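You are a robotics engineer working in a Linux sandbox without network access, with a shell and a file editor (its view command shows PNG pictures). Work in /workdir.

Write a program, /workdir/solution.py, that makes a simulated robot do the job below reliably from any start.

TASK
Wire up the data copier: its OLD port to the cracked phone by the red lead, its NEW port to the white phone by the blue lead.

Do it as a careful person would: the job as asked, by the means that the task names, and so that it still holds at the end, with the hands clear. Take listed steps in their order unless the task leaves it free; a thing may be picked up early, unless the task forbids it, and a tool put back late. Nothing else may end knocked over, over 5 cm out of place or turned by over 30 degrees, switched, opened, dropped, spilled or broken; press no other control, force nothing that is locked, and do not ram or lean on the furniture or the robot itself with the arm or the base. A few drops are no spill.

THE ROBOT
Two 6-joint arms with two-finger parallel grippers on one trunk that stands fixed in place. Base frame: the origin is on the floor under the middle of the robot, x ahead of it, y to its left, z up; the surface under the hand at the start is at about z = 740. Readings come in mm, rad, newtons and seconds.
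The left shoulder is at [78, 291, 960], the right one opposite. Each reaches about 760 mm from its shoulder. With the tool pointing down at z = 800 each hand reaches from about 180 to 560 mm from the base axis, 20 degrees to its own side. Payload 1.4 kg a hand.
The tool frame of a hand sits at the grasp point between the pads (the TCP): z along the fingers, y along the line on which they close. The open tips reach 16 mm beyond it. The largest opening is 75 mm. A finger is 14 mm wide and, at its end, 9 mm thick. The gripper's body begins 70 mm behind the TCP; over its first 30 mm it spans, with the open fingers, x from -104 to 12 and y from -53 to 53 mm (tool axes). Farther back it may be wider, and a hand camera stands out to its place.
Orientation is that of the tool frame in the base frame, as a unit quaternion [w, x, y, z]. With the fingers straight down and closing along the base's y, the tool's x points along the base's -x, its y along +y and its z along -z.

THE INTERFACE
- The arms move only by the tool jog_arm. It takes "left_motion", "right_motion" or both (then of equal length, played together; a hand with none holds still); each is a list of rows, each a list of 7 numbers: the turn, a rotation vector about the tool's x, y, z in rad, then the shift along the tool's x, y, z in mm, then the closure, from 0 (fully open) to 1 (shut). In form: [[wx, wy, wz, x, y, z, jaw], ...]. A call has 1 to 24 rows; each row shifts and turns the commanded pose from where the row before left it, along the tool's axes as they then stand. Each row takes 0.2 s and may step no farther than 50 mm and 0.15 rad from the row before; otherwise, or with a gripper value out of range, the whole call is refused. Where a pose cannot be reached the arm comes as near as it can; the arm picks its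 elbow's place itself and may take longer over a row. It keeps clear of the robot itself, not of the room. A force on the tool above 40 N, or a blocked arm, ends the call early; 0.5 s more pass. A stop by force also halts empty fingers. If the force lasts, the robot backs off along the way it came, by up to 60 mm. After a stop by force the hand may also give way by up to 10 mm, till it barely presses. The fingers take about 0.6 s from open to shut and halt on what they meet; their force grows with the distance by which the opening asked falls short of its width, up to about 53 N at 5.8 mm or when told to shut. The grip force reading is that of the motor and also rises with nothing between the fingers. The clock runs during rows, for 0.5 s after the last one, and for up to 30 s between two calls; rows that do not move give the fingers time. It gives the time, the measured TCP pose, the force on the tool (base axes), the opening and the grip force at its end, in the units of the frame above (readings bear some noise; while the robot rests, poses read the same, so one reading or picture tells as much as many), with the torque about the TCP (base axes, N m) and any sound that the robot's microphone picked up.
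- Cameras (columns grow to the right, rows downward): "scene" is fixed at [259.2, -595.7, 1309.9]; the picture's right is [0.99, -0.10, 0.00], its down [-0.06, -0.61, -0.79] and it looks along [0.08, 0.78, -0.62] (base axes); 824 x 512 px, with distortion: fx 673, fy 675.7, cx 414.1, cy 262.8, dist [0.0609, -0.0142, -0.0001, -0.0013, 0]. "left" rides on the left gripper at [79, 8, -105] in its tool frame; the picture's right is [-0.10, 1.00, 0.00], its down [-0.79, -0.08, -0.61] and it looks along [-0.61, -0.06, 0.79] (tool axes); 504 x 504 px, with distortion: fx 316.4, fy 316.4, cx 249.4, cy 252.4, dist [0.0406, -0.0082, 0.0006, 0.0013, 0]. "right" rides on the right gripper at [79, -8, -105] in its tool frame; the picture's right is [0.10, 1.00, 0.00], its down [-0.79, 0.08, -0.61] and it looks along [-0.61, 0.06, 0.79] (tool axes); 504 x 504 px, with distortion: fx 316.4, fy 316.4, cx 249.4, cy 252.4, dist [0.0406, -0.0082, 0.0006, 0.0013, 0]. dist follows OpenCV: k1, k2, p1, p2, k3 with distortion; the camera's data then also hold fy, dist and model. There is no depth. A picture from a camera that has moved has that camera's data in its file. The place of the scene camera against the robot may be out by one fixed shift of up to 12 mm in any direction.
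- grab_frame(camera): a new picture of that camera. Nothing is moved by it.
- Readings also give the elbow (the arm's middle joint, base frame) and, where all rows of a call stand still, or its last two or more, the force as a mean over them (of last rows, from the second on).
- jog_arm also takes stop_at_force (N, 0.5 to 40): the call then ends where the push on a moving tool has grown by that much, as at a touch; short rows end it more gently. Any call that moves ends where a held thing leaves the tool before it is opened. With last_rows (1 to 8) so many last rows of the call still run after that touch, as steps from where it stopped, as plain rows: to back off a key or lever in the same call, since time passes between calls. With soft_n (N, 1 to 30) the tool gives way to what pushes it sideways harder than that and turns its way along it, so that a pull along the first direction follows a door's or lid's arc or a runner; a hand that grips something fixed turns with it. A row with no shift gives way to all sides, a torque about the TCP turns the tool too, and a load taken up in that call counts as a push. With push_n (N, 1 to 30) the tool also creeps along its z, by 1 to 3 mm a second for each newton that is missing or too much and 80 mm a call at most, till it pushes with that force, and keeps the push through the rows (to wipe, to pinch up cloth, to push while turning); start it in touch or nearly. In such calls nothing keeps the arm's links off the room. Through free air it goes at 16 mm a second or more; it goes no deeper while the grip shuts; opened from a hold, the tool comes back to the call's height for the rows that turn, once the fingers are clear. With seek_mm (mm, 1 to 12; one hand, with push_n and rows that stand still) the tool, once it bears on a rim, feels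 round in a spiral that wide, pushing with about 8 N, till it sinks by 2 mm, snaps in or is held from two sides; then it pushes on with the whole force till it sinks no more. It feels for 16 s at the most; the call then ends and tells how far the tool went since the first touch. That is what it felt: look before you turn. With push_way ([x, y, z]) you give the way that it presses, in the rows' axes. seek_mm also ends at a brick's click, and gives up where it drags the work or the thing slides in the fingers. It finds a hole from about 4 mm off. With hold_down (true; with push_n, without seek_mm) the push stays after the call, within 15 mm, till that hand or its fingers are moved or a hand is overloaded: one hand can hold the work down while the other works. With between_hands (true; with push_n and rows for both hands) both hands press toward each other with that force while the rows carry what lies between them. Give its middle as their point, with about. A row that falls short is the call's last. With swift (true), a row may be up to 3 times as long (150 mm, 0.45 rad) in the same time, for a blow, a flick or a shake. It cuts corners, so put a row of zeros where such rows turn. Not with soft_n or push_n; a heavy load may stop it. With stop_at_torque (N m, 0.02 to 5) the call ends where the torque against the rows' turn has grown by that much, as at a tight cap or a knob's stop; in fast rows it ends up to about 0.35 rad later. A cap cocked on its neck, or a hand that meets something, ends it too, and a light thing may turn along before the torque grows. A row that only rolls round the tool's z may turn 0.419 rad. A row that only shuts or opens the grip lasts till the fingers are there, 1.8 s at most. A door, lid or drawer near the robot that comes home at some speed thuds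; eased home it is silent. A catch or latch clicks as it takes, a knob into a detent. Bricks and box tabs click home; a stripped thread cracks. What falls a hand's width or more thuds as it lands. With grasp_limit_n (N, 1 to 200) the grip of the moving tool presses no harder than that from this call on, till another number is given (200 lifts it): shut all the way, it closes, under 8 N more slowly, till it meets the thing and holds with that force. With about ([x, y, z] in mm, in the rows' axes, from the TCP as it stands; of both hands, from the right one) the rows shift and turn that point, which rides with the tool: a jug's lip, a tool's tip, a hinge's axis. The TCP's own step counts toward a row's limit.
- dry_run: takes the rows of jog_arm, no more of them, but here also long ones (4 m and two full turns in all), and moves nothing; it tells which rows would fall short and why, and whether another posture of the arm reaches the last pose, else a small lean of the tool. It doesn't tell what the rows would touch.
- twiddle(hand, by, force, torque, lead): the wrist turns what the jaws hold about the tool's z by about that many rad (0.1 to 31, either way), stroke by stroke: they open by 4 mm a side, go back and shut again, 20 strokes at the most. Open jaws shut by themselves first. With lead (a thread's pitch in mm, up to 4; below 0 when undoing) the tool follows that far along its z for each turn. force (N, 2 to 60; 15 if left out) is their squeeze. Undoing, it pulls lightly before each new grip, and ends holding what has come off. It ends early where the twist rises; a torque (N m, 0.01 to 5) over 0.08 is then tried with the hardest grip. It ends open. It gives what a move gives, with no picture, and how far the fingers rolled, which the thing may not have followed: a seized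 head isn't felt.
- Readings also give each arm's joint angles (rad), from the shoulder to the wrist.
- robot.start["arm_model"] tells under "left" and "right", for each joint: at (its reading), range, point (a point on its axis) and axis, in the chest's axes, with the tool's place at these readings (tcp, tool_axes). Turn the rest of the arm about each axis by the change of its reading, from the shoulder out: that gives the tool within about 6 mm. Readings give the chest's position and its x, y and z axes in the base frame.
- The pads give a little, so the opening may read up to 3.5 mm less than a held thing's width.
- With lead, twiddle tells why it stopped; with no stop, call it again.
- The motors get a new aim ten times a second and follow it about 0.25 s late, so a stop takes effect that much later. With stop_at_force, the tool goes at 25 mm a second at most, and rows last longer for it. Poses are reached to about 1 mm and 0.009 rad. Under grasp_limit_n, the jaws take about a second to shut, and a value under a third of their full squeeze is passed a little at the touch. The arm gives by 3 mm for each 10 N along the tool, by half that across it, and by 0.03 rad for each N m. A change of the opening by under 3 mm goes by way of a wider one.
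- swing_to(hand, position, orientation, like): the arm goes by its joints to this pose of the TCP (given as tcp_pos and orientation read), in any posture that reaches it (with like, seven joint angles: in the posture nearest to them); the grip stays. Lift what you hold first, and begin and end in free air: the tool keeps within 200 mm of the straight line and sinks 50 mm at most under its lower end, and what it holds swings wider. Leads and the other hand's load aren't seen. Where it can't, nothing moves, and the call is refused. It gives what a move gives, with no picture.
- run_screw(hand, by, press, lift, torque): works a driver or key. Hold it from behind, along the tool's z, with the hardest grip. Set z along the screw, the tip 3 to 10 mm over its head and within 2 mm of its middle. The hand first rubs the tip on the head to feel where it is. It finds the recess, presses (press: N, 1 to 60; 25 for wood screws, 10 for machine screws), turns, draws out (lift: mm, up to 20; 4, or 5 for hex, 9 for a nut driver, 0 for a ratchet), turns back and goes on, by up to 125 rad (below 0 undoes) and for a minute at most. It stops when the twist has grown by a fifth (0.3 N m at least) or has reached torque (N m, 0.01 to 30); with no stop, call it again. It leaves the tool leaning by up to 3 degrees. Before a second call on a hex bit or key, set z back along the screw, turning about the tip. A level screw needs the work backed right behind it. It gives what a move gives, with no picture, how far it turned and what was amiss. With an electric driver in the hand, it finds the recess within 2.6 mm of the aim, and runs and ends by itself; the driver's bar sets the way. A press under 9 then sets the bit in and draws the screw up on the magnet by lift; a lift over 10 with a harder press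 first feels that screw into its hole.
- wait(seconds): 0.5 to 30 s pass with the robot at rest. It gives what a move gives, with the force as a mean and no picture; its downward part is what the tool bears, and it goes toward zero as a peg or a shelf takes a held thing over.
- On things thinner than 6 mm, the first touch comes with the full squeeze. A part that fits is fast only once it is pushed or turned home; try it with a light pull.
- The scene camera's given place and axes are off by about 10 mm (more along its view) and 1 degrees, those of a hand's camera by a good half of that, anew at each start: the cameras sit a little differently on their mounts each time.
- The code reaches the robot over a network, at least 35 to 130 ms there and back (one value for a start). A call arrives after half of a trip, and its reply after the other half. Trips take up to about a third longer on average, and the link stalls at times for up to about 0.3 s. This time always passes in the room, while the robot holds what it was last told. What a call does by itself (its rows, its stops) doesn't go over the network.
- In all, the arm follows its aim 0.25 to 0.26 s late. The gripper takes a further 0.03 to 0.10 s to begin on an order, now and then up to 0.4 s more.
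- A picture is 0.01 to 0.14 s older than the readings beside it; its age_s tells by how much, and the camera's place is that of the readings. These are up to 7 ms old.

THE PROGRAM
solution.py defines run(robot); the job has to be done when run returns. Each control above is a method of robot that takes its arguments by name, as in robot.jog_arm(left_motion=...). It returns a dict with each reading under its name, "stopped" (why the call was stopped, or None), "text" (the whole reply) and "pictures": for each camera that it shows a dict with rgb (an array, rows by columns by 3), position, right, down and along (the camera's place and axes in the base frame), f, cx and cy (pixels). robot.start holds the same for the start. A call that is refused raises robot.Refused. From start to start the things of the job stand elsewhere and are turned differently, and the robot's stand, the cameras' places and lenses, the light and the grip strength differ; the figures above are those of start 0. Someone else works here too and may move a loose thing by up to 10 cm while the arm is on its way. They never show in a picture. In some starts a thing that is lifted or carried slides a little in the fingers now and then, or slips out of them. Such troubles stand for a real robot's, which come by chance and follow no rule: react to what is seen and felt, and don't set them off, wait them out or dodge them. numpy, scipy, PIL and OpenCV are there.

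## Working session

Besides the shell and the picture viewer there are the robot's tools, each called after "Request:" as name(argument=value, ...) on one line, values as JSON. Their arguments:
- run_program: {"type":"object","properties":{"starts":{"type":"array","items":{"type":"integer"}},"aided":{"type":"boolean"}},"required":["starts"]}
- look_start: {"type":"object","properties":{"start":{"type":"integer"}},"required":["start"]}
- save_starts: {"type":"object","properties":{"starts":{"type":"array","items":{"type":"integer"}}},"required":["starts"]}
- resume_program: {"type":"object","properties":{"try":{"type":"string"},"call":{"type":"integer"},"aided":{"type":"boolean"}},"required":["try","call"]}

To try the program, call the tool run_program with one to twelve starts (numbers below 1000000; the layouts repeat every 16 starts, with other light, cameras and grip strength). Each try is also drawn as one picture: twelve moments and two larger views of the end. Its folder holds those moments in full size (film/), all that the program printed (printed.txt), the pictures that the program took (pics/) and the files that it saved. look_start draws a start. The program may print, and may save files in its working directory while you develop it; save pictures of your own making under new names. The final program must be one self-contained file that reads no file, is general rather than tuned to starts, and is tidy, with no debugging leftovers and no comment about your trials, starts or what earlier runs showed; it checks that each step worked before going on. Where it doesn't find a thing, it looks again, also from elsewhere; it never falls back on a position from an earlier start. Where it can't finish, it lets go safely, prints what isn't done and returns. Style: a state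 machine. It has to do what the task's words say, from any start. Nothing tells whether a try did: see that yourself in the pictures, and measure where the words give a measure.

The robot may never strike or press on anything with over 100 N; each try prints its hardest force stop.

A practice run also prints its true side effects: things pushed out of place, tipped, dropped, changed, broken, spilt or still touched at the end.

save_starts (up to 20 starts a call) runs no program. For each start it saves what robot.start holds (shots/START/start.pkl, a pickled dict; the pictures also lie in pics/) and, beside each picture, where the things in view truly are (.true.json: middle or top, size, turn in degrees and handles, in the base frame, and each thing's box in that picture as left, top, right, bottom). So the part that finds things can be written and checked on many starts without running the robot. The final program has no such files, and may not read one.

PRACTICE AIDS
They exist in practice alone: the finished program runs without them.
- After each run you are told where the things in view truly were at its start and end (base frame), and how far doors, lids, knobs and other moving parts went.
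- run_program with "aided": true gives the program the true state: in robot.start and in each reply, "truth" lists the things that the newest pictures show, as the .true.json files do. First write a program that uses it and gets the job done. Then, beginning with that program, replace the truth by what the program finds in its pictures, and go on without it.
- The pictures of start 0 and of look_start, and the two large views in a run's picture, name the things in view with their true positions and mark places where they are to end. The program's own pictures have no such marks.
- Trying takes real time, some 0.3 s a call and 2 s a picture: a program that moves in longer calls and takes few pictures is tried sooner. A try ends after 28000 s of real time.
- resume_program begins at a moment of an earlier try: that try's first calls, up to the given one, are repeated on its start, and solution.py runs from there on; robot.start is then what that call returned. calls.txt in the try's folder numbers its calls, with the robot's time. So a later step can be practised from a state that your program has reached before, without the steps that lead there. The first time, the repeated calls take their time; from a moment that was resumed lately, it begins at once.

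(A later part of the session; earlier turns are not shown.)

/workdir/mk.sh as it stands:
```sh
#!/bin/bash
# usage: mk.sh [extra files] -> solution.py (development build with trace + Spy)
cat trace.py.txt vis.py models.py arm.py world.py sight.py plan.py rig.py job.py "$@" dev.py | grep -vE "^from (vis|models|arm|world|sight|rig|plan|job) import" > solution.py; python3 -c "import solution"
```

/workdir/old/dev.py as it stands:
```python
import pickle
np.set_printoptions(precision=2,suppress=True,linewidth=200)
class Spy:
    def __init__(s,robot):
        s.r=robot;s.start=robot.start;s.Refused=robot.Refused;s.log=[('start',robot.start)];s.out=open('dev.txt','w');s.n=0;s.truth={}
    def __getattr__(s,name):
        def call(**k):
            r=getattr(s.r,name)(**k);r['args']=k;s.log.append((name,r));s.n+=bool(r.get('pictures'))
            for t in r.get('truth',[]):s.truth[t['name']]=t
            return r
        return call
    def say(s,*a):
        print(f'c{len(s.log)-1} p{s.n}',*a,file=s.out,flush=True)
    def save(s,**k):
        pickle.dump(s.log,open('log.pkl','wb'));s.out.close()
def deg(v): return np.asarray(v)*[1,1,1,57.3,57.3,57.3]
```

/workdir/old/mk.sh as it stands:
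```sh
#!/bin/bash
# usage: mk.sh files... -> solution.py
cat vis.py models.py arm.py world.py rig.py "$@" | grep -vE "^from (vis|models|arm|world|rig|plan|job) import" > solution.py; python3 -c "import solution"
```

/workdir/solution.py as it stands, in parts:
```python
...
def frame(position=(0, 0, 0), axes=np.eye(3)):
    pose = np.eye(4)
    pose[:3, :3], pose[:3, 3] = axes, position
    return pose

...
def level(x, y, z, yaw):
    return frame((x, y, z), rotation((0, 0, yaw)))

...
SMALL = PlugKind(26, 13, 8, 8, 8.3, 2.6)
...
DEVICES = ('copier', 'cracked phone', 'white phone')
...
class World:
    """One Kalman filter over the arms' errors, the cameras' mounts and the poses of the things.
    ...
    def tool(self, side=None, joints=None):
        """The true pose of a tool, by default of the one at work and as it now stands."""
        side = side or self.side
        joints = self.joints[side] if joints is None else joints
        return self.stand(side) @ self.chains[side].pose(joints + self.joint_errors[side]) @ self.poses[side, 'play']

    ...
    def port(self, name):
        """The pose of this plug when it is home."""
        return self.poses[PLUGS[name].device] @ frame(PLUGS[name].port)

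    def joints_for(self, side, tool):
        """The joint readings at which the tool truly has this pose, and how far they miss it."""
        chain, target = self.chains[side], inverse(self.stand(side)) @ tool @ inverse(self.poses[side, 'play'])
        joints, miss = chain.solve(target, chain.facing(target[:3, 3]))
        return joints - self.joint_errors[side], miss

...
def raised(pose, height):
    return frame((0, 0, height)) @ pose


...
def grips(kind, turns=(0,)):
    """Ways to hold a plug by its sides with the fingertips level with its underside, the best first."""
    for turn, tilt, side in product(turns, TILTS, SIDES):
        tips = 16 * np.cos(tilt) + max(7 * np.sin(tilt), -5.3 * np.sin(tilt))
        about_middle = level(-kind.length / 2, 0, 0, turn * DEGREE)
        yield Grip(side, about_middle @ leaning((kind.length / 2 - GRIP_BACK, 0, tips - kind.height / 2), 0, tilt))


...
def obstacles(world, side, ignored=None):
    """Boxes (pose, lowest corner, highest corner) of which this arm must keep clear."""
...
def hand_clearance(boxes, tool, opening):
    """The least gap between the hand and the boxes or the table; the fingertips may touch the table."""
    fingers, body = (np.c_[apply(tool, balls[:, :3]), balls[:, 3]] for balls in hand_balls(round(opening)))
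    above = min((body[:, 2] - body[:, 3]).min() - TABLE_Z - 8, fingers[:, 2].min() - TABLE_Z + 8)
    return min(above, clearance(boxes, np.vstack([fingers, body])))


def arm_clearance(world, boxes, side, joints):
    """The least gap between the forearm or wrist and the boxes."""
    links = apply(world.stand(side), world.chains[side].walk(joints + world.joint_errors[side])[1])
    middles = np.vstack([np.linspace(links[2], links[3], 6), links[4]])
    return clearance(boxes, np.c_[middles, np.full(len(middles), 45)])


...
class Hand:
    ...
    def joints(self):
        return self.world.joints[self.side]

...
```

```bash
cd /workdir && cat rig.py job.py dev.py trace.py.txt t13.py
```

```text
from plan import *

STIFFNESS = np.array([80, 80, 80, 11, 11, 11]) * 1000.0  # of the joints, N mm for each rad


class Setback(Exception):
    """A step did not work as it should."""


class Hand:
    """One arm. Its moves are given as true poses and sent as rows along straight lines of its joints."""

    def __init__(self, robot, world, side):
        self.robot, self.world, self.side, self.chain = robot, world, side, world.chains[side]
        self.command, self.lag = world.joints[side], np.zeros(6)
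        self.jaw, self.heard = 0.0, ''
        self.rest = self.command

    @property
    def joints(self):
        return self.world.joints[self.side]

    @property
    def width(self):
        return self.world.openings[self.side]

    def play(self, way, pace, pause=0):
        """Sends the command through these joints, by pace mm a row at most; gives the reason if it was stopped."""
        poses = [self.chain.pose(self.command)]
        for first, last in zip([self.command] + way, way):
            if np.abs(last - first).max() > 1e-3:
                line = [self.chain.pose(joints) for joints in np.linspace(first, last, 9)]
                steps = np.array([offset(a, b) for a, b in zip(line, line[1:])])
                rows = 8 * max(np.linalg.norm(steps[:, :3], axis=1).max() / pace, np.linalg.norm(steps[:, 3:], axis=1).max() / 0.13)
                poses += [self.chain.pose(joints) for joints in np.linspace(first, last, int(rows) + 2)[1:]]
        poses += poses[-1:] * max(pause, len(poses) == 1)
        rows = [[*map(float, np.roll(offset(a, b), 3)), self.jaw] for a, b in zip(poses, poses[1:])]
        self.command, self.heard = way[-1], ''
        for first in range(0, len(rows), 24):
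            reply = self.robot.jog_arm(**{self.side + '_motion': rows[first:first + 24]})
            self.world.follow(self.side, reply)
            self.heard += str(reply.get('heard', ''))
            if reply['stopped']:
                self.command, self.lag = self.joints, np.zeros(6)
                return reply['stopped']
        return None

    def set_opening(self, opening):
        self.jaw = float(1 - opening / 75)
        self.play([self.command], 10, pause=2)

    def travel(self, goal, pace=35):
        """Goes to these joints through free air."""
        way = route(self.world, self.side, goal, max(self.width, 75 * (1 - self.jaw)))
        if way is None:
            raise Setback('there is no clear way')
        self.lag = np.zeros(6)
        stopped = self.play(way, pace)
        trace('travel', self.side, trace.route, 'err', deg(offset(self.world.tool(self.side, goal), self.world.tool(self.side))))
        if stopped:
            raise Setback('the arm was stopped on its way')
        if np.linalg.norm(offset(self.chain.pose(goal), self.chain.pose(self.joints)) * (1, 1, 1, 200, 200, 200)) > 30:
            self.command = self.joints

    def go(self, tool, pace=35):
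        self.travel(self.world.joints_for(self.side, tool)[0], pace)

    def command_for(self, tool, force=(0, 0, 0), point=(0, 0, 0)):
        """The command under which the soft joints hold the tool at this pose while a point of it pushes."""
        joints = self.world.joints_for(self.side, tool)[0]
        slopes = self.chain.jacobian(joints + self.world.joint_errors[self.side])[1]
        force = tool[:3, :3].T @ force
        low, high = self.chain.limits.T
        return np.clip(joints + self.lag + slopes.T @ np.r_[force, np.cross(point, force)] / STIFFNESS, low, high)

    def steer(self, tool, pace=8):
        """Makes a short move in free air, and learns by how much the joints trail their command."""
        stopped = self.play([self.command_for(tool)], pace)
        self.lag = np.clip(self.command - self.joints, -0.08, 0.08)
        return stopped
from rig import *

TRIES = 8        # setbacks allowed for each plug
TOUCH = 3.0      # N with which a tip feels for its port
PUSHES = (14, 19, 24, 28)  # N with which a plug is pushed home
TUG = 3.0        # N of the light pull that tries it


class Job:
    """A state machine: each state is a method that gives the next state."""

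    def __init__(self, robot):
        self.robot, self.world = robot, World(robot.start)
        self.hands = {side: Hand(robot, self.world, side) for side in SIDES}
        self.name = self.grip = self.hold = self.stranded = None
        self.setbacks = dict.fromkeys([None, *PLUGS], 0)

    def run(self):
        state = self.survey
        while state:
            try:
                trace('STATE', state.__name__, self.name)
                state = state()
            except Setback as setback:
                print(f'{self.name or "survey"}: {setback}')
                trace('SETBACK', setback)
                self.setbacks[self.name] += 1
                state = self.recover

    # Helpers

    @property
    def hand(self):
        return self.hands[self.world.side]

    def use(self, side):
        """Puts this arm to work, with the other one out of its way."""
        if side != self.world.side:
            self.hand.travel(self.hand.rest)
            self.world.side = side

    def picture(self):
        side = self.world.side
        return Picture(self.robot.grab_frame(camera=side)['pictures'][side])

    def look(self):
        picture = self.picture()
        register(self.world, picture)
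        return picture

    def views(self, points, distance=250, each=1):
        """Takes pictures of these points on the table, one after the other."""
        for point in points:
            sides = sorted(SIDES, key=lambda side: side != self.world.side)
            for side, tool in islice(view_poses(self.world, np.r_[point[:2], TABLE_Z], distance, sides), each):
                self.use(side)
                self.hand.jaw = 0.0
                self.hand.go(tool)
                yield self.look()

    def find(self, name):
        """Looks for a loose plug: where it was last seen, in its port, then all along the devices."""
        world, port = self.world, self.world.port(name)
        points = [world.poses[name][:3, 3]] if name in world.poses else []
        points += [apply(port, (x, y, 0)) for x in (-110, -20, -200) for y in (0, 120, -120, 240, -240)]
        for picture in self.views(points):
            if name in sight_lying(world, picture, PLUGS[name].colour):
                return True
            if self.sight_in_port(picture, name):
                return True
        world.poses.pop(name, None)
        return False

    def sight_in_port(self, picture, name):
        return sight_near(self.world, picture, name, self.world.port(name) @ frame((-2, 0, 0)), IN_PORT)

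    def lies(self, name):
        return self.world.pose(name)[2, 3] < TABLE_Z + 20

    def grasp_pose(self):
        pose = self.world.poses[self.name]
        return (laid_flat(pose, PLUGS[self.name].kind) if self.lies(self.name) else pose) @ self.grip.tool

    def check_grip(self):
        if self.hand.width < PLUGS[self.name].kind.width / 2:
            raise Setback('the plug is not between the fingers')

    def watch(self):
        """Measures the held plug against the devices."""
        self.check_grip()
        world, picture = self.world, self.look()
        if not sight_near(world, picture, self.name, self.hold, IN_HAND):
            if not sight_near(world, picture, self.name, self.hold, IN_HAND * (4, 1, 4, 1, 5, 1), 15):
                raise Setback('the plug is not seen in the fingers')
        if np.linalg.norm(offset(self.hold, world.poses[self.name]) * (1, 0, 1, 0, 30, 0)) > 2.5:
            self.hold = world.poses[self.name]
        trace.held(self)

    def tip(self):
        """The tip of the held plug in the tool frame."""
        return self.world.poses[self.name] @ frame((PLUGS[self.name].kind.shell_length, 0, 0))

    def tip_place(self):
        """Where the tip is against the port's mouth: how deep, how far left and how high."""
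        return (inverse(self.world.port(self.name)) @ self.world.tool() @ self.tip())[:3, 3]

    def aim(self, place):
        """The tool pose that brings the tip to this place against the port's mouth."""
        return self.world.port(self.name) @ frame(place) @ inverse(self.tip())

    def pressing(self, place, newtons):
        """The command under which the tip, at this place, pushes along the port."""
        return self.hand.command_for(self.aim(place), newtons * self.world.port(self.name)[:3, 0], self.tip()[:3, 3])

    def held_grip(self):
        return Grip(self.world.side, inverse(self.world.poses[self.name]))

    def let_go(self):
        """Opens the fingers and lifts them off the plug."""
        world, hand = self.world, self.hand
        pose = world.pose(self.name)
        hand.set_opening(PLUGS[self.name].kind.width + 14)
        world.held = None
        world.place(self.name, pose, LYING)
        hand.steer(raised(world.tool(), 35), 12)

    # States

    def survey(self):
        """Moves the right arm aside, finds each camera's place on its hand, and finds the three devices."""
        world, start, right = self.world, self.robot.start, self.hands['right']
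        hints = []
        for camera in ('scene', 'right', 'left'):
            picture = Picture(start['pictures'][camera])
            hints += [apply(guess, (-20, 0, 0)) for guess in copier_guesses(picture, picture.told)]
            if camera in SIDES:
                world.side = camera
                trace('hand', camera, world.copy().fit(picture, ['hand'], 15))
                world.fit(picture, ['hand'], 15)
        right.rest = np.array([-1.6, 0.35, 1.2, 1.3, 1.57, 0.0])
        right.play([np.r_[right.joints[0], right.rest[1:]], right.rest], 40)
        hints += [np.array([x, y, 0]) for x in (420, 560) for y in (0, -200, 200)]
        for picture in self.views(hints, 340, each=2):
            sight_devices(world, picture)
            if all(name in world.poses for name in DEVICES):
                for colour in (RED, BLUE):
                    sight_lying(world, picture, colour)
                return self.choose
        print('The copier and the two phones were not all found.')
        return self.withdraw

    def choose(self):
        """Takes the next plug in the task's order."""
        for self.name in PLUGS:
            if self.name not in self.world.seated and self.setbacks[self.name] < TRIES:
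                return self.locate
        return self.withdraw

    def locate(self):
        """Finds the plug and a grip for it. A plug out of reach is to be drawn out by the lead's other end."""
        world, name, partner = self.world, self.name, PLUGS[self.name].partner
        self.stranded = None
        if partner not in world.seated and self.find(partner) and not choose_grip(world, partner, world.poses[partner]):
            self.stranded = partner
        if not self.find(name):
            raise Setback('the plug was not found')
        self.grip = choose_grip(world, name, world.poses[name])
        if self.grip is None:
            raise Setback('the plug is out of reach')
        trace.grip(self)
        return self.grasp

    def grasp(self):
        """Comes down on the plug, looking again at each step, and takes it."""
        world, name, kind = self.world, self.name, PLUGS[self.name].kind
        self.use(self.grip.side)
        hand, on_table = self.hand, self.lies(name)
        hand.jaw = 1 - OPEN / 75
        hand.go(raised(self.grasp_pose(), 55))
        for height in (30, 12, -1.5 * on_table, -1.5 * on_table, -1.5 * on_table, None):
            picture, before = self.look(), world.poses[name]
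            seen = sight_near(world, picture, name, before, LYING if on_table else IN_PORT, 12)
            if not seen and name not in sight_lying(world, picture, PLUGS[name].colour):
                raise Setback('the plug is no longer where it was')
            if np.linalg.norm(offset(before, world.poses[name]) * (1, 1, 0, 0, 0, 60)) > 25:
                raise Setback('the plug has been moved')
            miss = apply(inverse(laid_flat(world.poses[name], kind)), [world.tool()[:3, 3], self.grasp_pose()[:3, 3]])
            miss = miss[0] - miss[1]
            trace('  miss', miss, trace.fit, trace.score)
            trace.plug(world, name)
            if height is None or abs(miss[0]) < 1.5 and abs(miss[1]) < 4 and miss[2] < 1.2:
                break
            hand.steer(raised(self.grasp_pose(), height))
        hand.set_opening(0)
        self.check_grip()
        self.hold = squared(inverse(world.tool()) @ world.poses[name], inverse(self.grip.tool))
        world.held = name
        world.place(name, self.hold, IN_HAND)
        trace('  width', hand.width)
        hand.steer(raised(world.tool(), 30))
        self.watch()
        return self.tow if self.stranded else self.carry

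    def tow(self):
        """Draws the lead's other end out to where a hand can take it."""
        world = self.world
        tool = tow_pose(world, self.held_grip(), self.stranded, world.poses[self.stranded][:3, 3])
        if tool is None:
            raise Setback('there is no room to draw the lead out')
        trace('  tow to', tool[:3, 3])
        self.hand.go(tool, 15)
        world.poses.pop(self.stranded)
        self.check_grip()
        return self.carry

    def carry(self):
        """Brings the tip before the port in steps that shrink, so that the joints' friction is learned."""
        if not can_insert(self.world, self.name, self.held_grip(), gap=-1.0, spare=0.04):
            return self.set_down
        self.hand.go(self.aim((-STAND_OFF, 0, 10)), 20)
        self.watch()
        for gap in (STAND_OFF, 11, 7, 3):
            self.hand.steer(self.aim((-gap, 0, 0)))
            self.watch()
        return self.enter

    def enter(self):
        """Slides the tip over the face, pressing lightly, till it sinks into the port."""
        hand, aim = self.hand, np.zeros(3)
        for _ in range(12):
            hand.play([self.pressing(aim, TOUCH)], 8)
            self.watch()
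            place = self.tip_place()
            if np.abs(place[1:]).max() < 1.0:
                hand.play([self.pressing(aim, 9)], 15)
                self.watch()
                if self.tip_place()[0] > 3:
                    return self.seat
            aim[1:] -= np.clip(1.5 * place[1:], -2.5, 2.5)
        raise Setback('the tip did not find the port')

    def seat(self):
        """Pushes the plug home, harder each time, till it snaps in; then tries it with a light pull."""
        hand, home = self.hand, (PLUGS[self.name].kind.shell_length, 0, 0)
        for newtons in PUSHES:
            hand.play([self.pressing(home, newtons)], 20)
            snapped = 'snap' in hand.heard
            hand.play([self.pressing(home, 0)], 30)
            self.watch()
            trace('  push', newtons, snapped)
            if snapped:
                break
        else:
            raise Setback('the plug did not snap in')
        depth = self.tip_place()[0]
        hand.play([self.pressing(home, -TUG), self.pressing(home, 0)], 8)
        self.watch()
        if self.tip_place()[0] < depth - 2:
            raise Setback('the plug came out again')
        self.let_go()
        self.world.poses[self.name] = self.world.port(self.name)
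        self.world.seated.add(self.name)
        return self.choose

    def set_down(self):
        """Lays the plug where a better grip can be taken."""
        world, hand, grip = self.world, self.hand, self.held_grip()
        place = next((place for place in handy_places(world, self.name) if can_grasp(world, self.name, place, grip)), None)
        if place is None:
            raise Setback('there is no place to lay the plug')
        trace('  lay at', deg(offset(world.port(self.name), place)))
        hand.go(raised(place @ grip.tool, 20), 20)
        self.check_grip()
        self.look()
        for height in (8, 0):
            hand.steer(raised(place @ grip.tool, height))
        self.let_go()
        return self.choose

    def recover(self):
        self.name = None
        return None

    def withdraw(self):
        """Takes the hands clear and tells what is not done."""
        self.hand.travel(self.hand.rest)
        for name, plug in PLUGS.items():
            if name not in self.world.seated:
                print(f'Not done: the {name} is not in the {plug.device}.')
        return None


def squared(hold, meant):
    """A plug's pose in the tool frame once the fingers have centred it and turned it parallel to them."""
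    across = np.array([0, np.sign(meant[1, 1]), 0])
    along = np.cross(across, hold[:3, 2])
    along /= np.linalg.norm(along)
    return frame(hold[:3, 3] * (1, 0, 1), np.c_[along, across, np.cross(along, across)])


def run(robot):
    Job(robot).run()
class Spy:
    def __init__(s,robot):
        s.r=robot;s.start=robot.start;s.Refused=robot.Refused;s.log=[('start',robot.start)];s.n=0;s.truth={};s.last=robot.start
    def __getattr__(s,name):
        def call(**k):
            r=getattr(s.r,name)(**k);r['args']=k;s.log.append((name,r));s.n+=bool(r.get('pictures'))
            for t in r.get('truth',[]):s.truth[t['name']]=t
            if 'left_width' in r:s.last=r
            if r.get('stopped') or r.get('heard'):trace('  !!',r.get('stopped') or '',r.get('heard') or '')
            for l in r['text'].split('\n'):
                if 'out of reach' in l:trace('  !!',l[:200])
            return r
        return call
plain_run=run
def run(robot):
    trace.spy=Spy(robot);trace.out=open('dev.txt','w')
    try: plain_run(trace.spy)
    finally: pickle.dump(trace.spy.log,open('log.pkl','wb'));trace('END t',trace.spy.last['t'],'cpu',time.process_time());trace.out.close()
import pickle, time, numpy as np
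np.set_printoptions(precision=1,suppress=True,linewidth=200)
def deg(v): return np.asarray(v)*[1,1,1,57.3,57.3,57.3]
class Trace:
    spy=None;fit=None;score=None;route=None;out=None
    def __call__(s,*a):
        if s.spy: print(f'c{len(s.spy.log)-1} p{s.spy.n}',*[round(x,2) if isinstance(x,float) else x for x in a],file=s.out,flush=True)
        else: print(*a)
    def truth(s,name):
        t=s.spy and s.spy.truth.get(name);return t and(*t['centre'],(t.get('yaw',0)+270)%360-180,t.get('tilt'))
    def plug(s,w,name):
        k=PLUGS[name].kind;P=w.pose(name)
        s('   ',name,apply(P,((k.shell_length-k.length-8)/2,0,0)),Rot.from_matrix(P[:3,:3]).as_euler('ZYX',degrees=True),s.truth(name) or '')
    def grip(s,j):
        T=j.grip.tool;s('  grip',j.name,j.grip.side,'tilt',round(np.degrees(np.arcsin(-T[2,0]))),'turn',round(np.degrees(np.arctan2(-T[0,1],T[1,1]))),'stranded',j.stranded)
    def held(s,j):
        w=j.world;H=w.poses[j.name];r=s.spy.last
        s('   tip',deg(offset(w.port(j.name),w.tool()@j.tip())),'H',H[:3,3],round(np.degrees(np.arctan2(H[2,0],-H[0,0])),1),s.fit,s.score,'F',(np.array(r[w.side+'_contact_force'])@w.poses['copier'][:3,:3]).round(),'w',r[w.side+'_width'])
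trace=Trace()
from solution import *
import time
lay=pickle.load(open('tmp/layouts2.pkl','rb'));st=pickle.load(open('runs/006_start0/log.pkl','rb'))[0][1]
def gs(g):
    if g is None:return 'none'
    T=g.tool;return f"{g.side[0]}{round(np.degrees(np.arcsin(-T[2,0])))}"+(f"/{round(np.degrees(np.arctan2(-T[0,1],T[1,1])))}" if T[1,1]<.99 else '')
for s in range(16):
    w=World(st);w.joints['right']=np.array([-1.6, 0.35, 1.2, 1.3, 1.57, 0.0]);O=level(*lay[s]['O'],740,-np.pi/4);t0=time.time()
    for n,y in zip(DEVICES,(0,185,-185)):w.poses[n]=O@frame((0,y,0))
    out=[]
    for n,p in PLUGS.items():
        x,y,a=lay[s][n];P=level(x,y,744,a*DEGREE)@frame(((p.kind.length+8-p.kind.shell_length)/2,0,0))
        D=direct_grips(w,n);g=choose_grip(w,n,P);d=g is not None and can_insert(w,n,g)
        out.append(gs(g)+('' if d else '*')+(' ['+','.join(map(gs,D))+']' if n=='small blue plug' or len(D)<3 else ''))
        if g is None and n=='small blue plug':T=tow_pose(w,last,n,P[:3,3]);out.append(f'tow {T is not None and T[:3,3].round()}')
        last=g
    print(s,' | '.join(out),round(time.time()-t0,1))
print(w.tool('right')[:3])
```

View /workdir/start0/pics/000_scene.png

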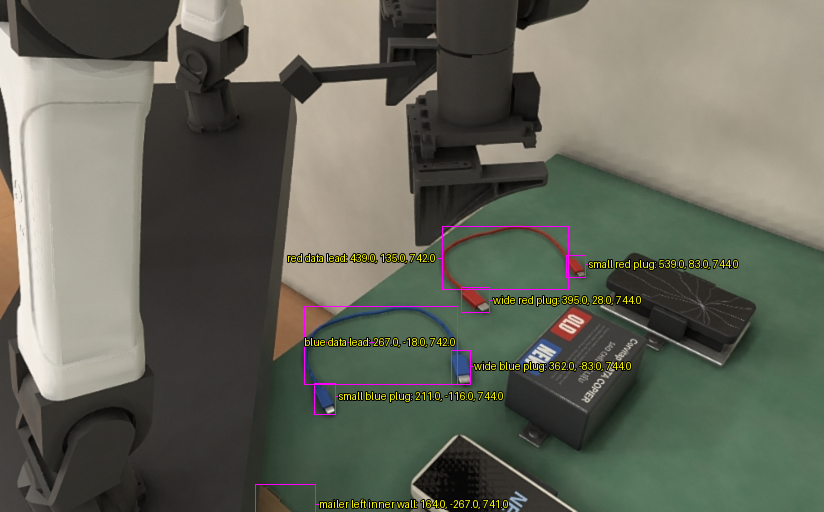

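```bash
cd /workdir && cat > t14.py <<'EOF'
from solution import *
lay=pickle.load(open('tmp/layouts2.pkl','rb'));st=pickle.load(open('runs/006_start0/log.pkl','rb'))[0][1]
def mk(s):
    w=World(st);w.joints['right']=np.array([-1.6, 0.35, 1.2, 1.3, 1.57, 0.0]);O=level(*lay[s]['O'],740,-np.pi/4)
    for n,y in zip(DEVICES,(0,185,-185)):w.poses[n]=O@frame((0,y,0))
    return w
if __name__=='__main__':
  print(mk(0).chains['right'].limits.round(2).T)
  for s in (6,8,2,13):
    w=mk(s);n='small blue plug';print(s,w.port(n)[:3,3])
    for g in grips(SMALL):
        if g.side=='left':
            w.joints['right']=np.array([-1.6, 0.35, 1.2, 1.3, 1.57, 0.0]);continue
        home=w.port(n)@g.tool;before=w.port(n)@frame((-24,0,0))@g.tool
        B=obstacles(w,g.side,n);o=[]
        for T in (home,before,raised(home,40)):
            q,m=w.joints_for(g.side,T);lo,hi=w.chains[g.side].limits.T
            o.append(f"hc {hand_clearance(B,T,28):5.1f} ac {arm_clearance(w,B,g.side,q):5.1f} sp {np.minimum(q-lo,hi-q).min():5.2f} m{m:.0f}")
        print('  ',round(np.degrees(np.arcsin(-g.tool[2,0]))),' | '.join(o),np.array2string(q,precision=2))
EOF
python3 t14.py; python3 -c "
import pickle;l=pickle.load(open('/workdir/tmp/layouts2.pkl','rb'))
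import numpy as np
for s in range(16):print(s,{k[:7]:np.round(v).astype(int).tolist() for k,v in l[s].items()})"
```

```text
[[-2.6 -1.5  0.  -1.5  0.  -2.1]
 [ 3.   2.1  3.   1.5  3.1  2.1]]
6 [ 242.5 -363.9  773.7]
   28 hc -52.3 ac  37.1 sp  0.11 m0 | hc -69.3 ac  23.1 sp  0.06 m0 | hc -52.3 ac  63.5 sp  0.21 m0 [-0.15 -0.49  2.84  0.39  1.85  0.58]
   34 hc -56.2 ac  24.6 sp  0.03 m0 | hc -73.2 ac  10.9 sp -0.01 m0 | hc -56.2 ac  53.2 sp  0.14 m0 [-0.07 -0.58  2.91  0.34  1.95  0.62]
   22 hc -47.3 ac  48.7 sp  0.18 m0 | hc -64.3 ac  34.4 sp  0.12 m0 | hc -43.8 ac  72.7 sp  0.28 m0 [-0.22 -0.39  2.77  0.44  1.77  0.53]
   40 hc -59.2 ac  11.2 sp -0.04 m0 | hc -76.1 ac  -2.7 sp -0.06 m0 | hc -59.2 ac  41.7 sp  0.08 m0 [ 0.02 -0.67  2.98  0.31  2.05  0.68]
   15 hc -40.4 ac  61.5 sp  0.28 m0 | hc -57.3 ac  46.6 sp  0.21 m0 | hc -29.6 ac  82.2 sp  0.37 m0 [-0.28 -0.27  2.69  0.5   1.7   0.49]
   8 hc -32.2 ac  73.6 sp  0.38 m0 | hc -49.2 ac  58.1 sp  0.30 m0 | hc -17.0 ac  90.8 sp  0.46 m0 [-0.34 -0.15  2.6   0.57  1.63  0.44]
   0 hc -21.6 ac  87.0 sp  0.49 m0 | hc -38.5 ac  71.0 sp  0.40 m0 | hc  -4.7 ac  99.8 sp  0.56 m0 [-0.38 -0.01  2.5   0.66  1.57  0.4 ]
   -8 hc  -9.8 ac 100.3 sp  0.60 m0 | hc -26.7 ac  84.1 sp  0.51 m0 | hc   7.8 ac 109.0 sp  0.66 m0 [-0.42  0.12  2.39  0.76  1.52  0.36]
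   -15 hc   1.4 ac 100.1 sp  0.71 m0 | hc -15.6 ac  95.5 sp  0.61 m0 | hc  19.5 ac 116.6 sp  0.69 m0 [-0.45  0.24  2.3   0.85  1.49  0.33]
   -20 hc   2.4 ac  88.9 sp  0.78 m0 | hc  -7.3 ac  89.0 sp  0.68 m0 | hc  27.6 ac 122.1 sp  0.62 m0 [-0.46  0.32  2.24  0.91  1.46  0.3 ]
   -25 hc   0.5 ac  76.5 sp  0.71 m0 | hc   1.2 ac  76.6 sp  0.75 m0 | hc  35.3 ac 116.5 sp  0.56 m0 [-0.48  0.41  2.17  0.98  1.44  0.28]
8 [ 243.  -293.1  773.7]
   28 hc -51.8 ac  34.7 sp  0.18 m0 | hc -68.7 ac  16.8 sp  0.17 m0 | hc -51.8 ac  59.1 sp  0.28 m0 [ 0.34 -0.39  2.77  0.53  2.01  1.08]
   34 hc -55.7 ac  19.9 sp  0.15 m0 | hc -72.7 ac   0.9 sp  0.16 m0 | hc -55.7 ac  45.8 sp  0.25 m0 [ 0.45 -0.4   2.81  0.52  2.13  1.17]
   22 hc -46.8 ac  48.2 sp  0.22 m0 | hc -63.8 ac  31.0 sp  0.20 m0 | hc -43.8 ac  70.6 sp  0.32 m0 [ 0.24 -0.35  2.73  0.55  1.9   0.99]
   40 hc -58.6 ac   3.7 sp  0.13 m0 | hc -75.6 ac -16.9 sp  0.16 m0 | hc -58.6 ac  30.7 sp  0.22 m0 [ 0.57 -0.39  2.83  0.52  2.25  1.29]
   15 hc -39.8 ac  62.6 sp  0.28 m0 | hc -56.8 ac  45.8 sp  0.24 m0 | hc -29.6 ac  82.4 sp  0.37 m0 [ 0.13 -0.28  2.68  0.57  1.78  0.9 ]
   8 hc -31.7 ac  76.0 sp  0.35 m0 | hc -48.7 ac  59.3 sp  0.29 m0 | hc -17.0 ac  92.6 sp  0.43 m0 [ 0.04 -0.19  2.62  0.61  1.67  0.82]
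   0 hc -21.1 ac  90.3 sp  0.43 m0 | hc -38.0 ac  73.6 sp  0.36 m0 | hc  -4.7 ac 102.9 sp  0.50 m0 [-0.05 -0.07  2.55  0.66  1.57  0.74]
   -8 hc  -9.2 ac 103.8 sp  0.52 m0 | hc -26.2 ac  87.6 sp  0.45 m0 | hc   8.0 ac 112.8 sp  0.58 m0 [-0.12  0.05  2.47  0.73  1.48  0.66]
   -15 hc   1.9 ac 101.3 sp  0.61 m0 | hc -15.1 ac  99.4 sp  0.52 m0 | hc  19.7 ac 120.8 sp  0.66 m0 [-0.17  0.16  2.4   0.8   1.42  0.6 ]
   -20 hc   2.4 ac  90.3 sp  0.67 m0 | hc  -6.8 ac  90.7 sp  0.58 m0 | hc  27.9 ac 126.4 sp  0.69 m0 [-0.2   0.24  2.35  0.85  1.38  0.56]
   -25 hc   0.5 ac  78.0 sp  0.73 m0 | hc   1.7 ac  78.5 sp  0.64 m0 | hc  35.7 ac 118.0 sp  0.64 m0 [-0.22  0.33  2.29  0.9   1.34  0.52]
2 [ 278.7 -258.4  773.7]
   28 hc -16.1 ac  65.9 sp  0.37 m0 | hc -33.1 ac  47.2 sp  0.36 m0 | hc -16.1 ac  83.9 sp  0.44 m0 [ 0.45 -0.15  2.61  0.5   2.03  1.19]
   34 hc -20.1 ac  51.1 sp  0.34 m0 | hc -37.0 ac  31.7 sp  0.35 m0 | hc -20.1 ac  69.5 sp  0.42 m0 [ 0.53 -0.15  2.64  0.49  2.14  1.27]
   22 hc -11.1 ac  79.9 sp  0.40 m0 | hc -28.1 ac  61.8 sp  0.38 m0 | hc -11.1 ac  97.0 sp  0.48 m0 [ 0.36 -0.13  2.58  0.53  1.92  1.12]
   40 hc -23.0 ac  35.8 sp  0.33 m0 | hc -39.9 ac  15.5 sp  0.35 m0 | hc -23.0 ac  53.7 sp  0.40 m0 [ 0.62 -0.13  2.66  0.48  2.26  1.36]
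   15 hc  -4.2 ac  92.3 sp  0.45 m0 | hc -21.1 ac  77.7 sp  0.41 m0 | hc  -4.2 ac 110.7 sp  0.52 m0 [ 0.27 -0.08  2.53  0.56  1.8   1.04]
   8 hc   4.0 ac 103.9 sp  0.50 m0 | hc -13.0 ac  92.4 sp  0.46 m0 | hc   4.0 ac 123.0 sp  0.58 m0 [ 0.19 -0.02  2.48  0.6   1.69  0.97]
   0 hc   5.3 ac 117.6 sp  0.58 m0 | hc  -2.3 ac 104.4 sp  0.52 m0 | hc  16.9 ac 135.5 sp  0.64 m0 [0.11 0.07 2.41 0.66 1.57 0.89]
   -8 hc   4.3 ac 115.1 sp  0.66 m0 | hc   9.5 ac 115.4 sp  0.59 m0 | hc  32.5 ac 147.2 sp  0.72 m0 [0.04 0.17 2.34 0.73 1.47 0.82]
   -15 hc   3.1 ac 102.3 sp  0.74 m0 | hc  17.8 ac 102.8 sp  0.66 m0 | hc  34.7 ac 142.3 sp  0.73 m0 [-0.02  0.26  2.27  0.8   1.39  0.75]
   -20 hc   2.4 ac  91.5 sp  0.80 m0 | hc  15.3 ac  92.0 sp  0.71 m0 | hc  35.5 ac 131.5 sp  0.68 m0 [-0.05  0.33  2.22  0.85  1.34  0.71]
   -25 hc   0.5 ac  79.4 sp  0.78 m0 | hc  12.0 ac  80.0 sp  0.77 m0 | hc  35.9 ac 119.4 sp  0.63 m0 [-0.08  0.4   2.17  0.91  1.29  0.66]
13 [ 278.5 -257.2  773.7]
   28 hc -16.3 ac  65.6 sp  0.37 m0 | hc -33.3 ac  46.8 sp  0.36 m0 | hc -16.3 ac  83.6 sp  0.45 m0 [ 0.45 -0.14  2.61  0.51  2.03  1.2 ]
   34 hc -20.3 ac  50.7 sp  0.34 m0 | hc -37.2 ac  31.3 sp  0.35 m0 | hc -20.3 ac  69.2 sp  0.42 m0 [ 0.54 -0.15  2.63  0.49  2.14  1.28]
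   22 hc -11.4 ac  79.7 sp  0.40 m0 | hc -28.3 ac  61.5 sp  0.38 m0 | hc -11.4 ac  96.7 sp  0.48 m0 [ 0.37 -0.12  2.57  0.53  1.92  1.13]
   40 hc -23.2 ac  35.5 sp  0.33 m0 | hc -40.1 ac  15.1 sp  0.35 m0 | hc -23.2 ac  53.3 sp  0.40 m0 [ 0.63 -0.13  2.65  0.48  2.26  1.36]
   15 hc  -4.4 ac  92.2 sp  0.45 m0 | hc -21.3 ac  77.4 sp  0.41 m0 | hc  -4.4 ac 110.4 sp  0.52 m0 [ 0.28 -0.08  2.53  0.56  1.8   1.05]
   8 hc   3.8 ac 103.8 sp  0.50 m0 | hc -13.2 ac  92.1 sp  0.46 m0 | hc   3.8 ac 122.7 sp  0.58 m0 [ 0.2  -0.02  2.48  0.6   1.69  0.98]
   0 hc   5.3 ac 117.4 sp  0.58 m0 | hc  -2.6 ac 104.2 sp  0.52 m0 | hc  16.7 ac 135.3 sp  0.64 m0 [0.11 0.07 2.41 0.66 1.57 0.9 ]
   -8 hc   4.3 ac 115.1 sp  0.66 m0 | hc   9.3 ac 115.4 sp  0.59 m0 | hc  32.3 ac 147.0 sp  0.72 m0 [0.04 0.17 2.34 0.73 1.47 0.82]
   -15 hc   3.1 ac 102.3 sp  0.74 m0 | hc  17.8 ac 102.8 sp  0.66 m0 | hc  34.7 ac 142.3 sp  0.74 m0 [-0.01  0.26  2.27  0.8   1.39  0.76]
   -20 hc   2.4 ac  91.5 sp  0.79 m0 | hc  15.3 ac  92.1 sp  0.71 m0 | hc  35.5 ac 131.5 sp  0.68 m0 [-0.04  0.33  2.22  0.85  1.34  0.71]
   -25 hc   0.5 ac  79.4 sp  0.78 m0 | hc  12.0 ac  80.0 sp  0.77 m0 | hc  35.9 ac 119.4 sp  0.63 m0 [-0.07  0.4   2.17  0.91  1.29  0.67]
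0 {'O': [445, -91], 'wide re': [395, 28, -61], 'small r': [539, 83, -79], 'wide bl': [362, -83, -86], 'small b': [211, -116, -68]}
1 {'O': [445, -162], 'wide re': [500, -12, -67], 'small r': [649, 27, -85], 'wide bl': [369, -54, -39], 'small b': [289, -187, -21]}
2 {'O': [409, -128], 'wide re': [427, -35, -33], 'small r': [529, 82, -51], 'wide bl': [309, 16, -47], 'small b': [211, -103, -29]}
3 {'O': [444, -162], 'wide re': [459, -65, -40], 'small r': [575, 37, -58], 'wide bl': [336, -191, -46], 'small b': [240, -313, -28]}
4 {'O': [409, -127], 'wide re': [340, -67, -36], 'small r': [447, 45, -54], 'wide bl': [252, -119, -33], 'small b': [187, -260, -15]}
5 {'O': [410, -126], 'wide re': [385, 30, -70], 'small r': [536, 62, -88], 'wide bl': [357, -122, -88], 'small b': [204, -149, -70]}
6 {'O': [373, -233], 'wide re': [407, -122, -32], 'small r': [507, -3, -50], 'wide bl': [296, -177, -46], 'small b': [200, -299, -28]}
7 {'O': [480, -197], 'wide re': [529, -77, -43], 'small r': [650, 20, -61], 'wide bl': [343, -70, -34], 'small b': [275, -209, -16]}
8 {'O': [374, -162], 'wide re': [434, -36, -53], 'small r': [570, 39, -71], 'wide bl': [238, -101, -25], 'small b': [194, -250, -7]}
9 {'O': [480, -127], 'wide re': [516, -14, -3], 'small r': [546, 138, -21], 'wide bl': [360, -20, -22], 'small b': [323, -170, -4]}
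10 {'O': [480, -56], 'wide re': [435, 124, -75], 'small r': [589, 143, 267], 'wide bl': [351, -32, -58], 'small b': [233, -132, -40]}
11 {'O': [480, -56], 'wide re': [458, 16, -39], 'small r': [572, 121, -57], 'wide bl': [370, -94, -70], 'small b': [234, -167, -52]}
12 {'O': [445, -91], 'wide re': [427, 70, -70], 'small r': [578, 102, -88], 'wide bl': [317, 26, -13], 'small b': [303, -128, 5]}
13 {'O': [409, -126], 'wide re': [462, -18, -43], 'small r': [582, 80, -61], 'wide bl': [362, -61, -58], 'small b': [243, -160, -40]}
14 {'O': [482, -58], 'wide re': [399, 27, -35], 'small r': [505, 140, -53], 'wide bl': [373, -52, -43], 'small b': [284, -179, -25]}
15 {'O': [409, -128], 'wide re': [359, -73, -35], 'small r': [464, 40, -53], 'wide bl': [317, -118, -43], 'small b': [227, -244, -25]}
```

```bash
cd /workdir && ./mk.sh && echo ok
```

```text
ok
```

Request:
run_program(starts=[3], aided=true)

```text
start 3: the program ran to its end; ended at 69 s after 49 calls; force stops 0; side effects: wc red lead a is still touched; picture: runs/008_start3/film.png
truly, at the start (base frame, mm): red data lead middle [463.0, 50.0, 742.0]; wide red plug middle [459.0, -65.0, 744.0], turned -130.0 degrees; small red plug middle [575.0, 37.0, 744.0], turned -148.0 degrees; blue data lead middle [221.0, -202.0, 742.0]; wide blue plug middle [336.0, -191.0, 744.0], turned -136.0 degrees; small blue plug middle [240.0, -313.0, 744.0], turned -118.0 degrees; mailer left inner wall middle [164.0, -338.0, 741.0], turned to 0.0 degrees (shut 90.0, open 0.0); mailer left wall top middle [139.0, -363.0, 741.0], turned to 0.0 degrees (shut 90.0, open 0.0); mailer left outer wall middle [114.0, -388.0, 741.0], turned to -0.0 degrees (shut 90.0, open 0.0); mailer left back ear middle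 [168.0, -458.0, 741.0], turned to 0.0 degrees (shut 90.0, open 0.0); mailer left lid wing middle [224.0, -527.0, 741.0], turned to 0.0 degrees (shut 90.0, open 0.0)
truly, at the end (base frame, mm): red data lead middle [452.0, 6.0, 756.0]; wide red plug middle [453.0, -125.0, 780.0], turned -135.0 degrees; small red plug middle [572.0, 32.0, 744.0], turned -127.0 degrees; blue data lead middle [221.0, -202.0, 742.0]; wide blue plug middle [336.0, -191.0, 744.0], turned -136.0 degrees; small blue plug middle [240.0, -313.0, 744.0], turned -118.0 degrees; mailer right lid wing middle [67.0, -684.0, 741.0], turned to 0.0 degrees (shut 90.0, open 0.0); mailer right back ear middle [-2.0, -628.0, 741.0], turned to 0.0 degrees (shut 90.0, open 0.0); mailer lid middle [146.0, -606.0, 741.0], turned to -0.0 degrees (shut 90.0, open 0.0); mailer back wall middle [84.0, -544.0, 741.0], turned to -0.0 degrees (shut 90.0, open 0.0); mailer tuck flap middle [205.0, -665.0, 741.0], turned to -0.0 degrees (shut 90.0, open 0.0); mailer leaflet middle [278.0, -809.0, 873.0], turned -135.0 degrees; mailer right outer wall middle [-72.0, -573.0, 741.0], turned to -0.0 degrees (shut 90.0, open 0.0); mailer right wall top middle [-97.0, -599.0, 741.0], turned to 0.0 degrees (shut 90.0, open 0.0); mailer middle [21.0, -481.0, 741.0], turned -135.0 degrees; mailer right inner wall middle [-122.0, -624.0, 741.0], turned to 0.0 degrees (shut 90.0, open 0.0)
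truly, parts that move: mailer left inner wall turns from 90 (shut) to 0 (open) degrees: 0 at the start, 0 to 0 on the way, 0 at the end; mailer left wall top turns from 90 (shut) to 0 (open) degrees: 0 at the start, 0 to 0 on the way, 0 at the end; mailer left outer wall turns from 90 (shut) to 0 (open) degrees: -0 at the start, -0 to -0 on the way, -0 at the end; mailer left back ear turns from 90 (shut) to 0 (open) degrees: 0 at the start, 0 to 0 on the way, 0 at the end; mailer left lid wing turns from 90 (shut) to 0 (open) degrees: 0 at the start, 0 to 0 on the way, 0 at the end; mailer right lid wing turns from 90 (shut) to 0 (open) degrees: 0 at the start, 0 to 0 on the way, 0 at the end; mailer lid turns from 90 (shut) to 0 (open) degrees: -0 at the start, -0 to -0 on the way, -0 at the end; mailer tuck flap turns from 90 (shut) to 0 (open) degrees: -0 at the start, -0 to -0 on the way, -0 at the end
wide red plug: the plug did not snap in
```

```bash
cd /workdir && cat runs/008_start3/dev.txt
```

```text
c0 p0 STATE survey None
c0 p0 hand right (130.99999999999997, 0.8992366412213741)
c0 p0 hand left (127.69999999999997, 0.9138606108065779)
c3 p0 travel left (1, np.float64(32.3)) err [ 4.2  0.2  0.1  0.   0.5 -0.5]
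c4 p1 copier 0.89
c4 p1 cracked phone 0.95 [ -0.2 185.4  -0.   -0.   -0.    0.2]
c4 p1 white phone 0.9 [   0.1 -184.6    0.    -0.     0.     0.1]
c4 p1  patch [297. 153.] [('wide red plug', 0.88), ('small red plug', 0.75)]
c4 p1  patch [390. 198.] [('wide red plug', 0.77), ('small red plug', 0.87)]
c4 p1     wide red plug [458.6 -83.  744.7] [-43.1   0.8  -0.1] (459.0, -65.0, 744.0, -40.0, 90)
c4 p1     small red plug [581.8  10.9 744.2] [-58.    1.5  -0.8] (575.0, 37.0, 744.0, -58.0, 90)
c4 p1  patch [114.  82.] [('wide blue plug', 0.9), ('small blue plug', 0.53)]
c4 p1     wide blue plug [ 327.3 -200.3  744.5] [-50.2  -0.   -0.7] (336.0, -191.0, 744.0, -46.0, 90)
c4 p1 STATE choose None
c4 p1 STATE locate wide red plug
c5 p1 travel left (1, np.float64(26.3)) err [ 0.7 -0.3 -1.9 -0.2  0.2 -0.1]
c6 p2  patch [262. 137.] [('wide red plug', 0.31), ('small red plug', 0.89)]
c6 p2  patch [ 46. 145.] [('wide red plug', 0.89), ('small red plug', 0.84)]
c6 p2     small red plug [567.1  11.8 743.7] [-61.2  -1.7   1. ] (575.0, 37.0, 744.0, -58.0, 90)
c6 p2     wide red plug [446.4 -84.2 744.7] [-43.3   0.9  -0.7] (459.0, -65.0, 744.0, -40.0, 90)
c7 p2 travel left (1, np.float64(84.7)) err [ 0.3  0.5 -2.1  0.1 -0.3  0.3]
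c8 p3  patch [460. 131.] [('wide red plug', 0.7), ('small red plug', 0.89)]
c8 p3  patch [249. 142.] [('wide red plug', 0.9), ('small red plug', 0.52)]
c8 p3     small red plug [568.7  12.1 743.8] [-62.1  -1.2  -0.9] (575.0, 37.0, 744.0, -58.0, 90)
c8 p3     wide red plug [448.  -84.8 744.6] [-42.9   0.3  -1. ] (459.0, -65.0, 744.0, -40.0, 90)
c8 p3   grip wide red plug left tilt 28 turn 0 stranded None
c8 p3 STATE grasp wide red plug
c9 p3 travel left (1, np.float64(39.1)) err [ 4.   0.7  2.3 -0.   0.6 -0. ]
c10 p4   miss [-3.7  1.9 49.2] (6, 894, 0.95) 0.91
c10 p4     wide red plug [448.  -85.5 744.5] [-43.    0.   -0.8] (459.0, -65.0, 744.0, -40.0, 90)
c12 p5   miss [ 1.   1.8 31.9] (6, 830, 0.94) 0.91
c12 p5     wide red plug [447.8 -85.2 744.5] [-43.    0.1  -1.1] (459.0, -65.0, 744.0, -40.0, 90)
c14 p6   miss [-1.3  1.6 11.4] (6, 659, 0.95) 0.9
c14 p6     wide red plug [447.8 -85.3 744.4] [-43.   -0.2  -1. ] (459.0, -65.0, 744.0, -40.0, 90)
c16 p7   miss [-1.9 -0.   0.9] (6, 506, 0.93) 0.9
c16 p7     wide red plug [447.9 -85.6 744.3] [-42.9  -0.4  -0.8] (459.0, -65.0, 744.0, -40.0, 90)
c18 p8   miss [-1.4 -0.1  0.9] (6, 509, 0.94) 0.9
c18 p8     wide red plug [447.9 -85.5 744.3] [-43.   -0.3  -0.9] (459.0, -65.0, 744.0, -40.0, 90)
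c19 p8   width 15.6
c21 p9    tip [-34.2  46.8 -20.9  -0.3  -0.2   4.3] H [-11.3  -0.2  21.2] 27.5 (6, 754, 0.94) 0.85 F [ 0.  1. -1.] w 15.6
c21 p9 STATE carry wide red plug
c22 p9 travel left (1, np.float64(4.0)) err [ 2.3  0.5  3.1 -0.  -0.  -0.2]
c23 p10    tip [-16.1   0.7   6.5   0.   -0.    0.4] H [-11.3  -0.2  21.3] 27.7 (6, 912, 0.91) 0.81 F [-4. -0. -0.] w 15.6
c25 p11    tip [-17.    0.2  -0.6  -0.   -0.2   0.3] H [-11.4  -0.2  21.3] 27.5 (6, 900, 0.92) 0.92 F [-3.  0.  0.] w 15.6
c27 p12    tip [-12.5  -0.1  -1.    0.   -0.5   0.2] H [-11.4  -0.2  21.2] 27.4 (6, 901, 0.92) 0.91 F [-3. -0.  1.] w 15.6
c29 p13    tip [-6.6 -0.4  0.7  0.2  0.3  0. ] H [-11.3  -0.2  21.3] 27.7 (6, 948, 0.91) 0.81 F [-4.  1.  0.] w 15.6
c31 p14    tip [-2.6 -0.6 -0.4  0.2  0.3 -0. ] H [-11.4  -0.2  21.3] 27.7 (6, 965, 0.91) 0.8 F [-8. -1.  1.] w 15.6
c31 p14 STATE enter wide red plug
c33 p15    tip [ 1.3 -1.2  0.5  0.1 -0.6 -0.4] H [-11.4  -0.2  21.2] 27.3 (6, 987, 0.91) 0.89 F [-9. -0. -1.] w 15.6
c35 p16    tip [ 1.6 -1.   0.5 -0.1 -0.4 -0.4] H [-11.4  -0.2  21.3] 27.4 (6, 991, 0.9) 0.89 F [-4. -0.  1.] w 15.6
c37 p17    tip [ 4.6 -0.3  0.6 -0.2 -1.5 -0.6] H [-11.4  -0.2  21.2] 27.1 (6, 973, 0.91) 0.88 F [-16.  -1.   1.] w 15.6
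c37 p17 STATE seat wide red plug
c40 p18    tip [ 5.8 -0.3  0.6 -0.   1.  -0.4] H [-11.3  -0.2  21.2] 27.2 (6, 991, 0.89) 0.88 F [-8. -1.  2.] w 15.6
c40 p18   push 14 False
c41 p18   !! stopped in row 8 (left hand): the arm was blocked (hand on something outside); the commanded pose is now the measured one 
c43 p19    tip [ 5.8 -0.3  0.6 -0.1  1.  -0.2] H [-11.3  -0.2  21.2] 27.2 (6, 990, 0.9) 0.88 F [-7. -1.  1.] w 15.6
c43 p19   push 19 False
c44 p19   !! stopped in row 11 (left hand): the arm was blocked (hand on something outside); the commanded pose is now the measured one 
c46 p20    tip [ 5.8 -0.3  0.5 -0.   0.4 -0.2] H [-11.2  -0.2  21.2] 27.3 (6, 989, 0.9) 0.88 F [-5. -1.  2.] w 15.6
c46 p20   push 24 False
c47 p20   !! stopped in row 13 (left hand): the arm was blocked (hand on something outside); the commanded pose is now the measured one 
c49 p21    tip [ 3.   0.1  0.9  0.1  1.3 -0.1] H [-10.8  -0.3  21.4] 27.5 (6, 984, 0.91) 0.86 F [-11.  -0.   5.] w 15.6
c49 p21   push 28 False
c49 p21 SETBACK the plug did not snap in
c49 p21 STATE recover wide red plug
c49 p21 END t 69.2 cpu 24.18
```

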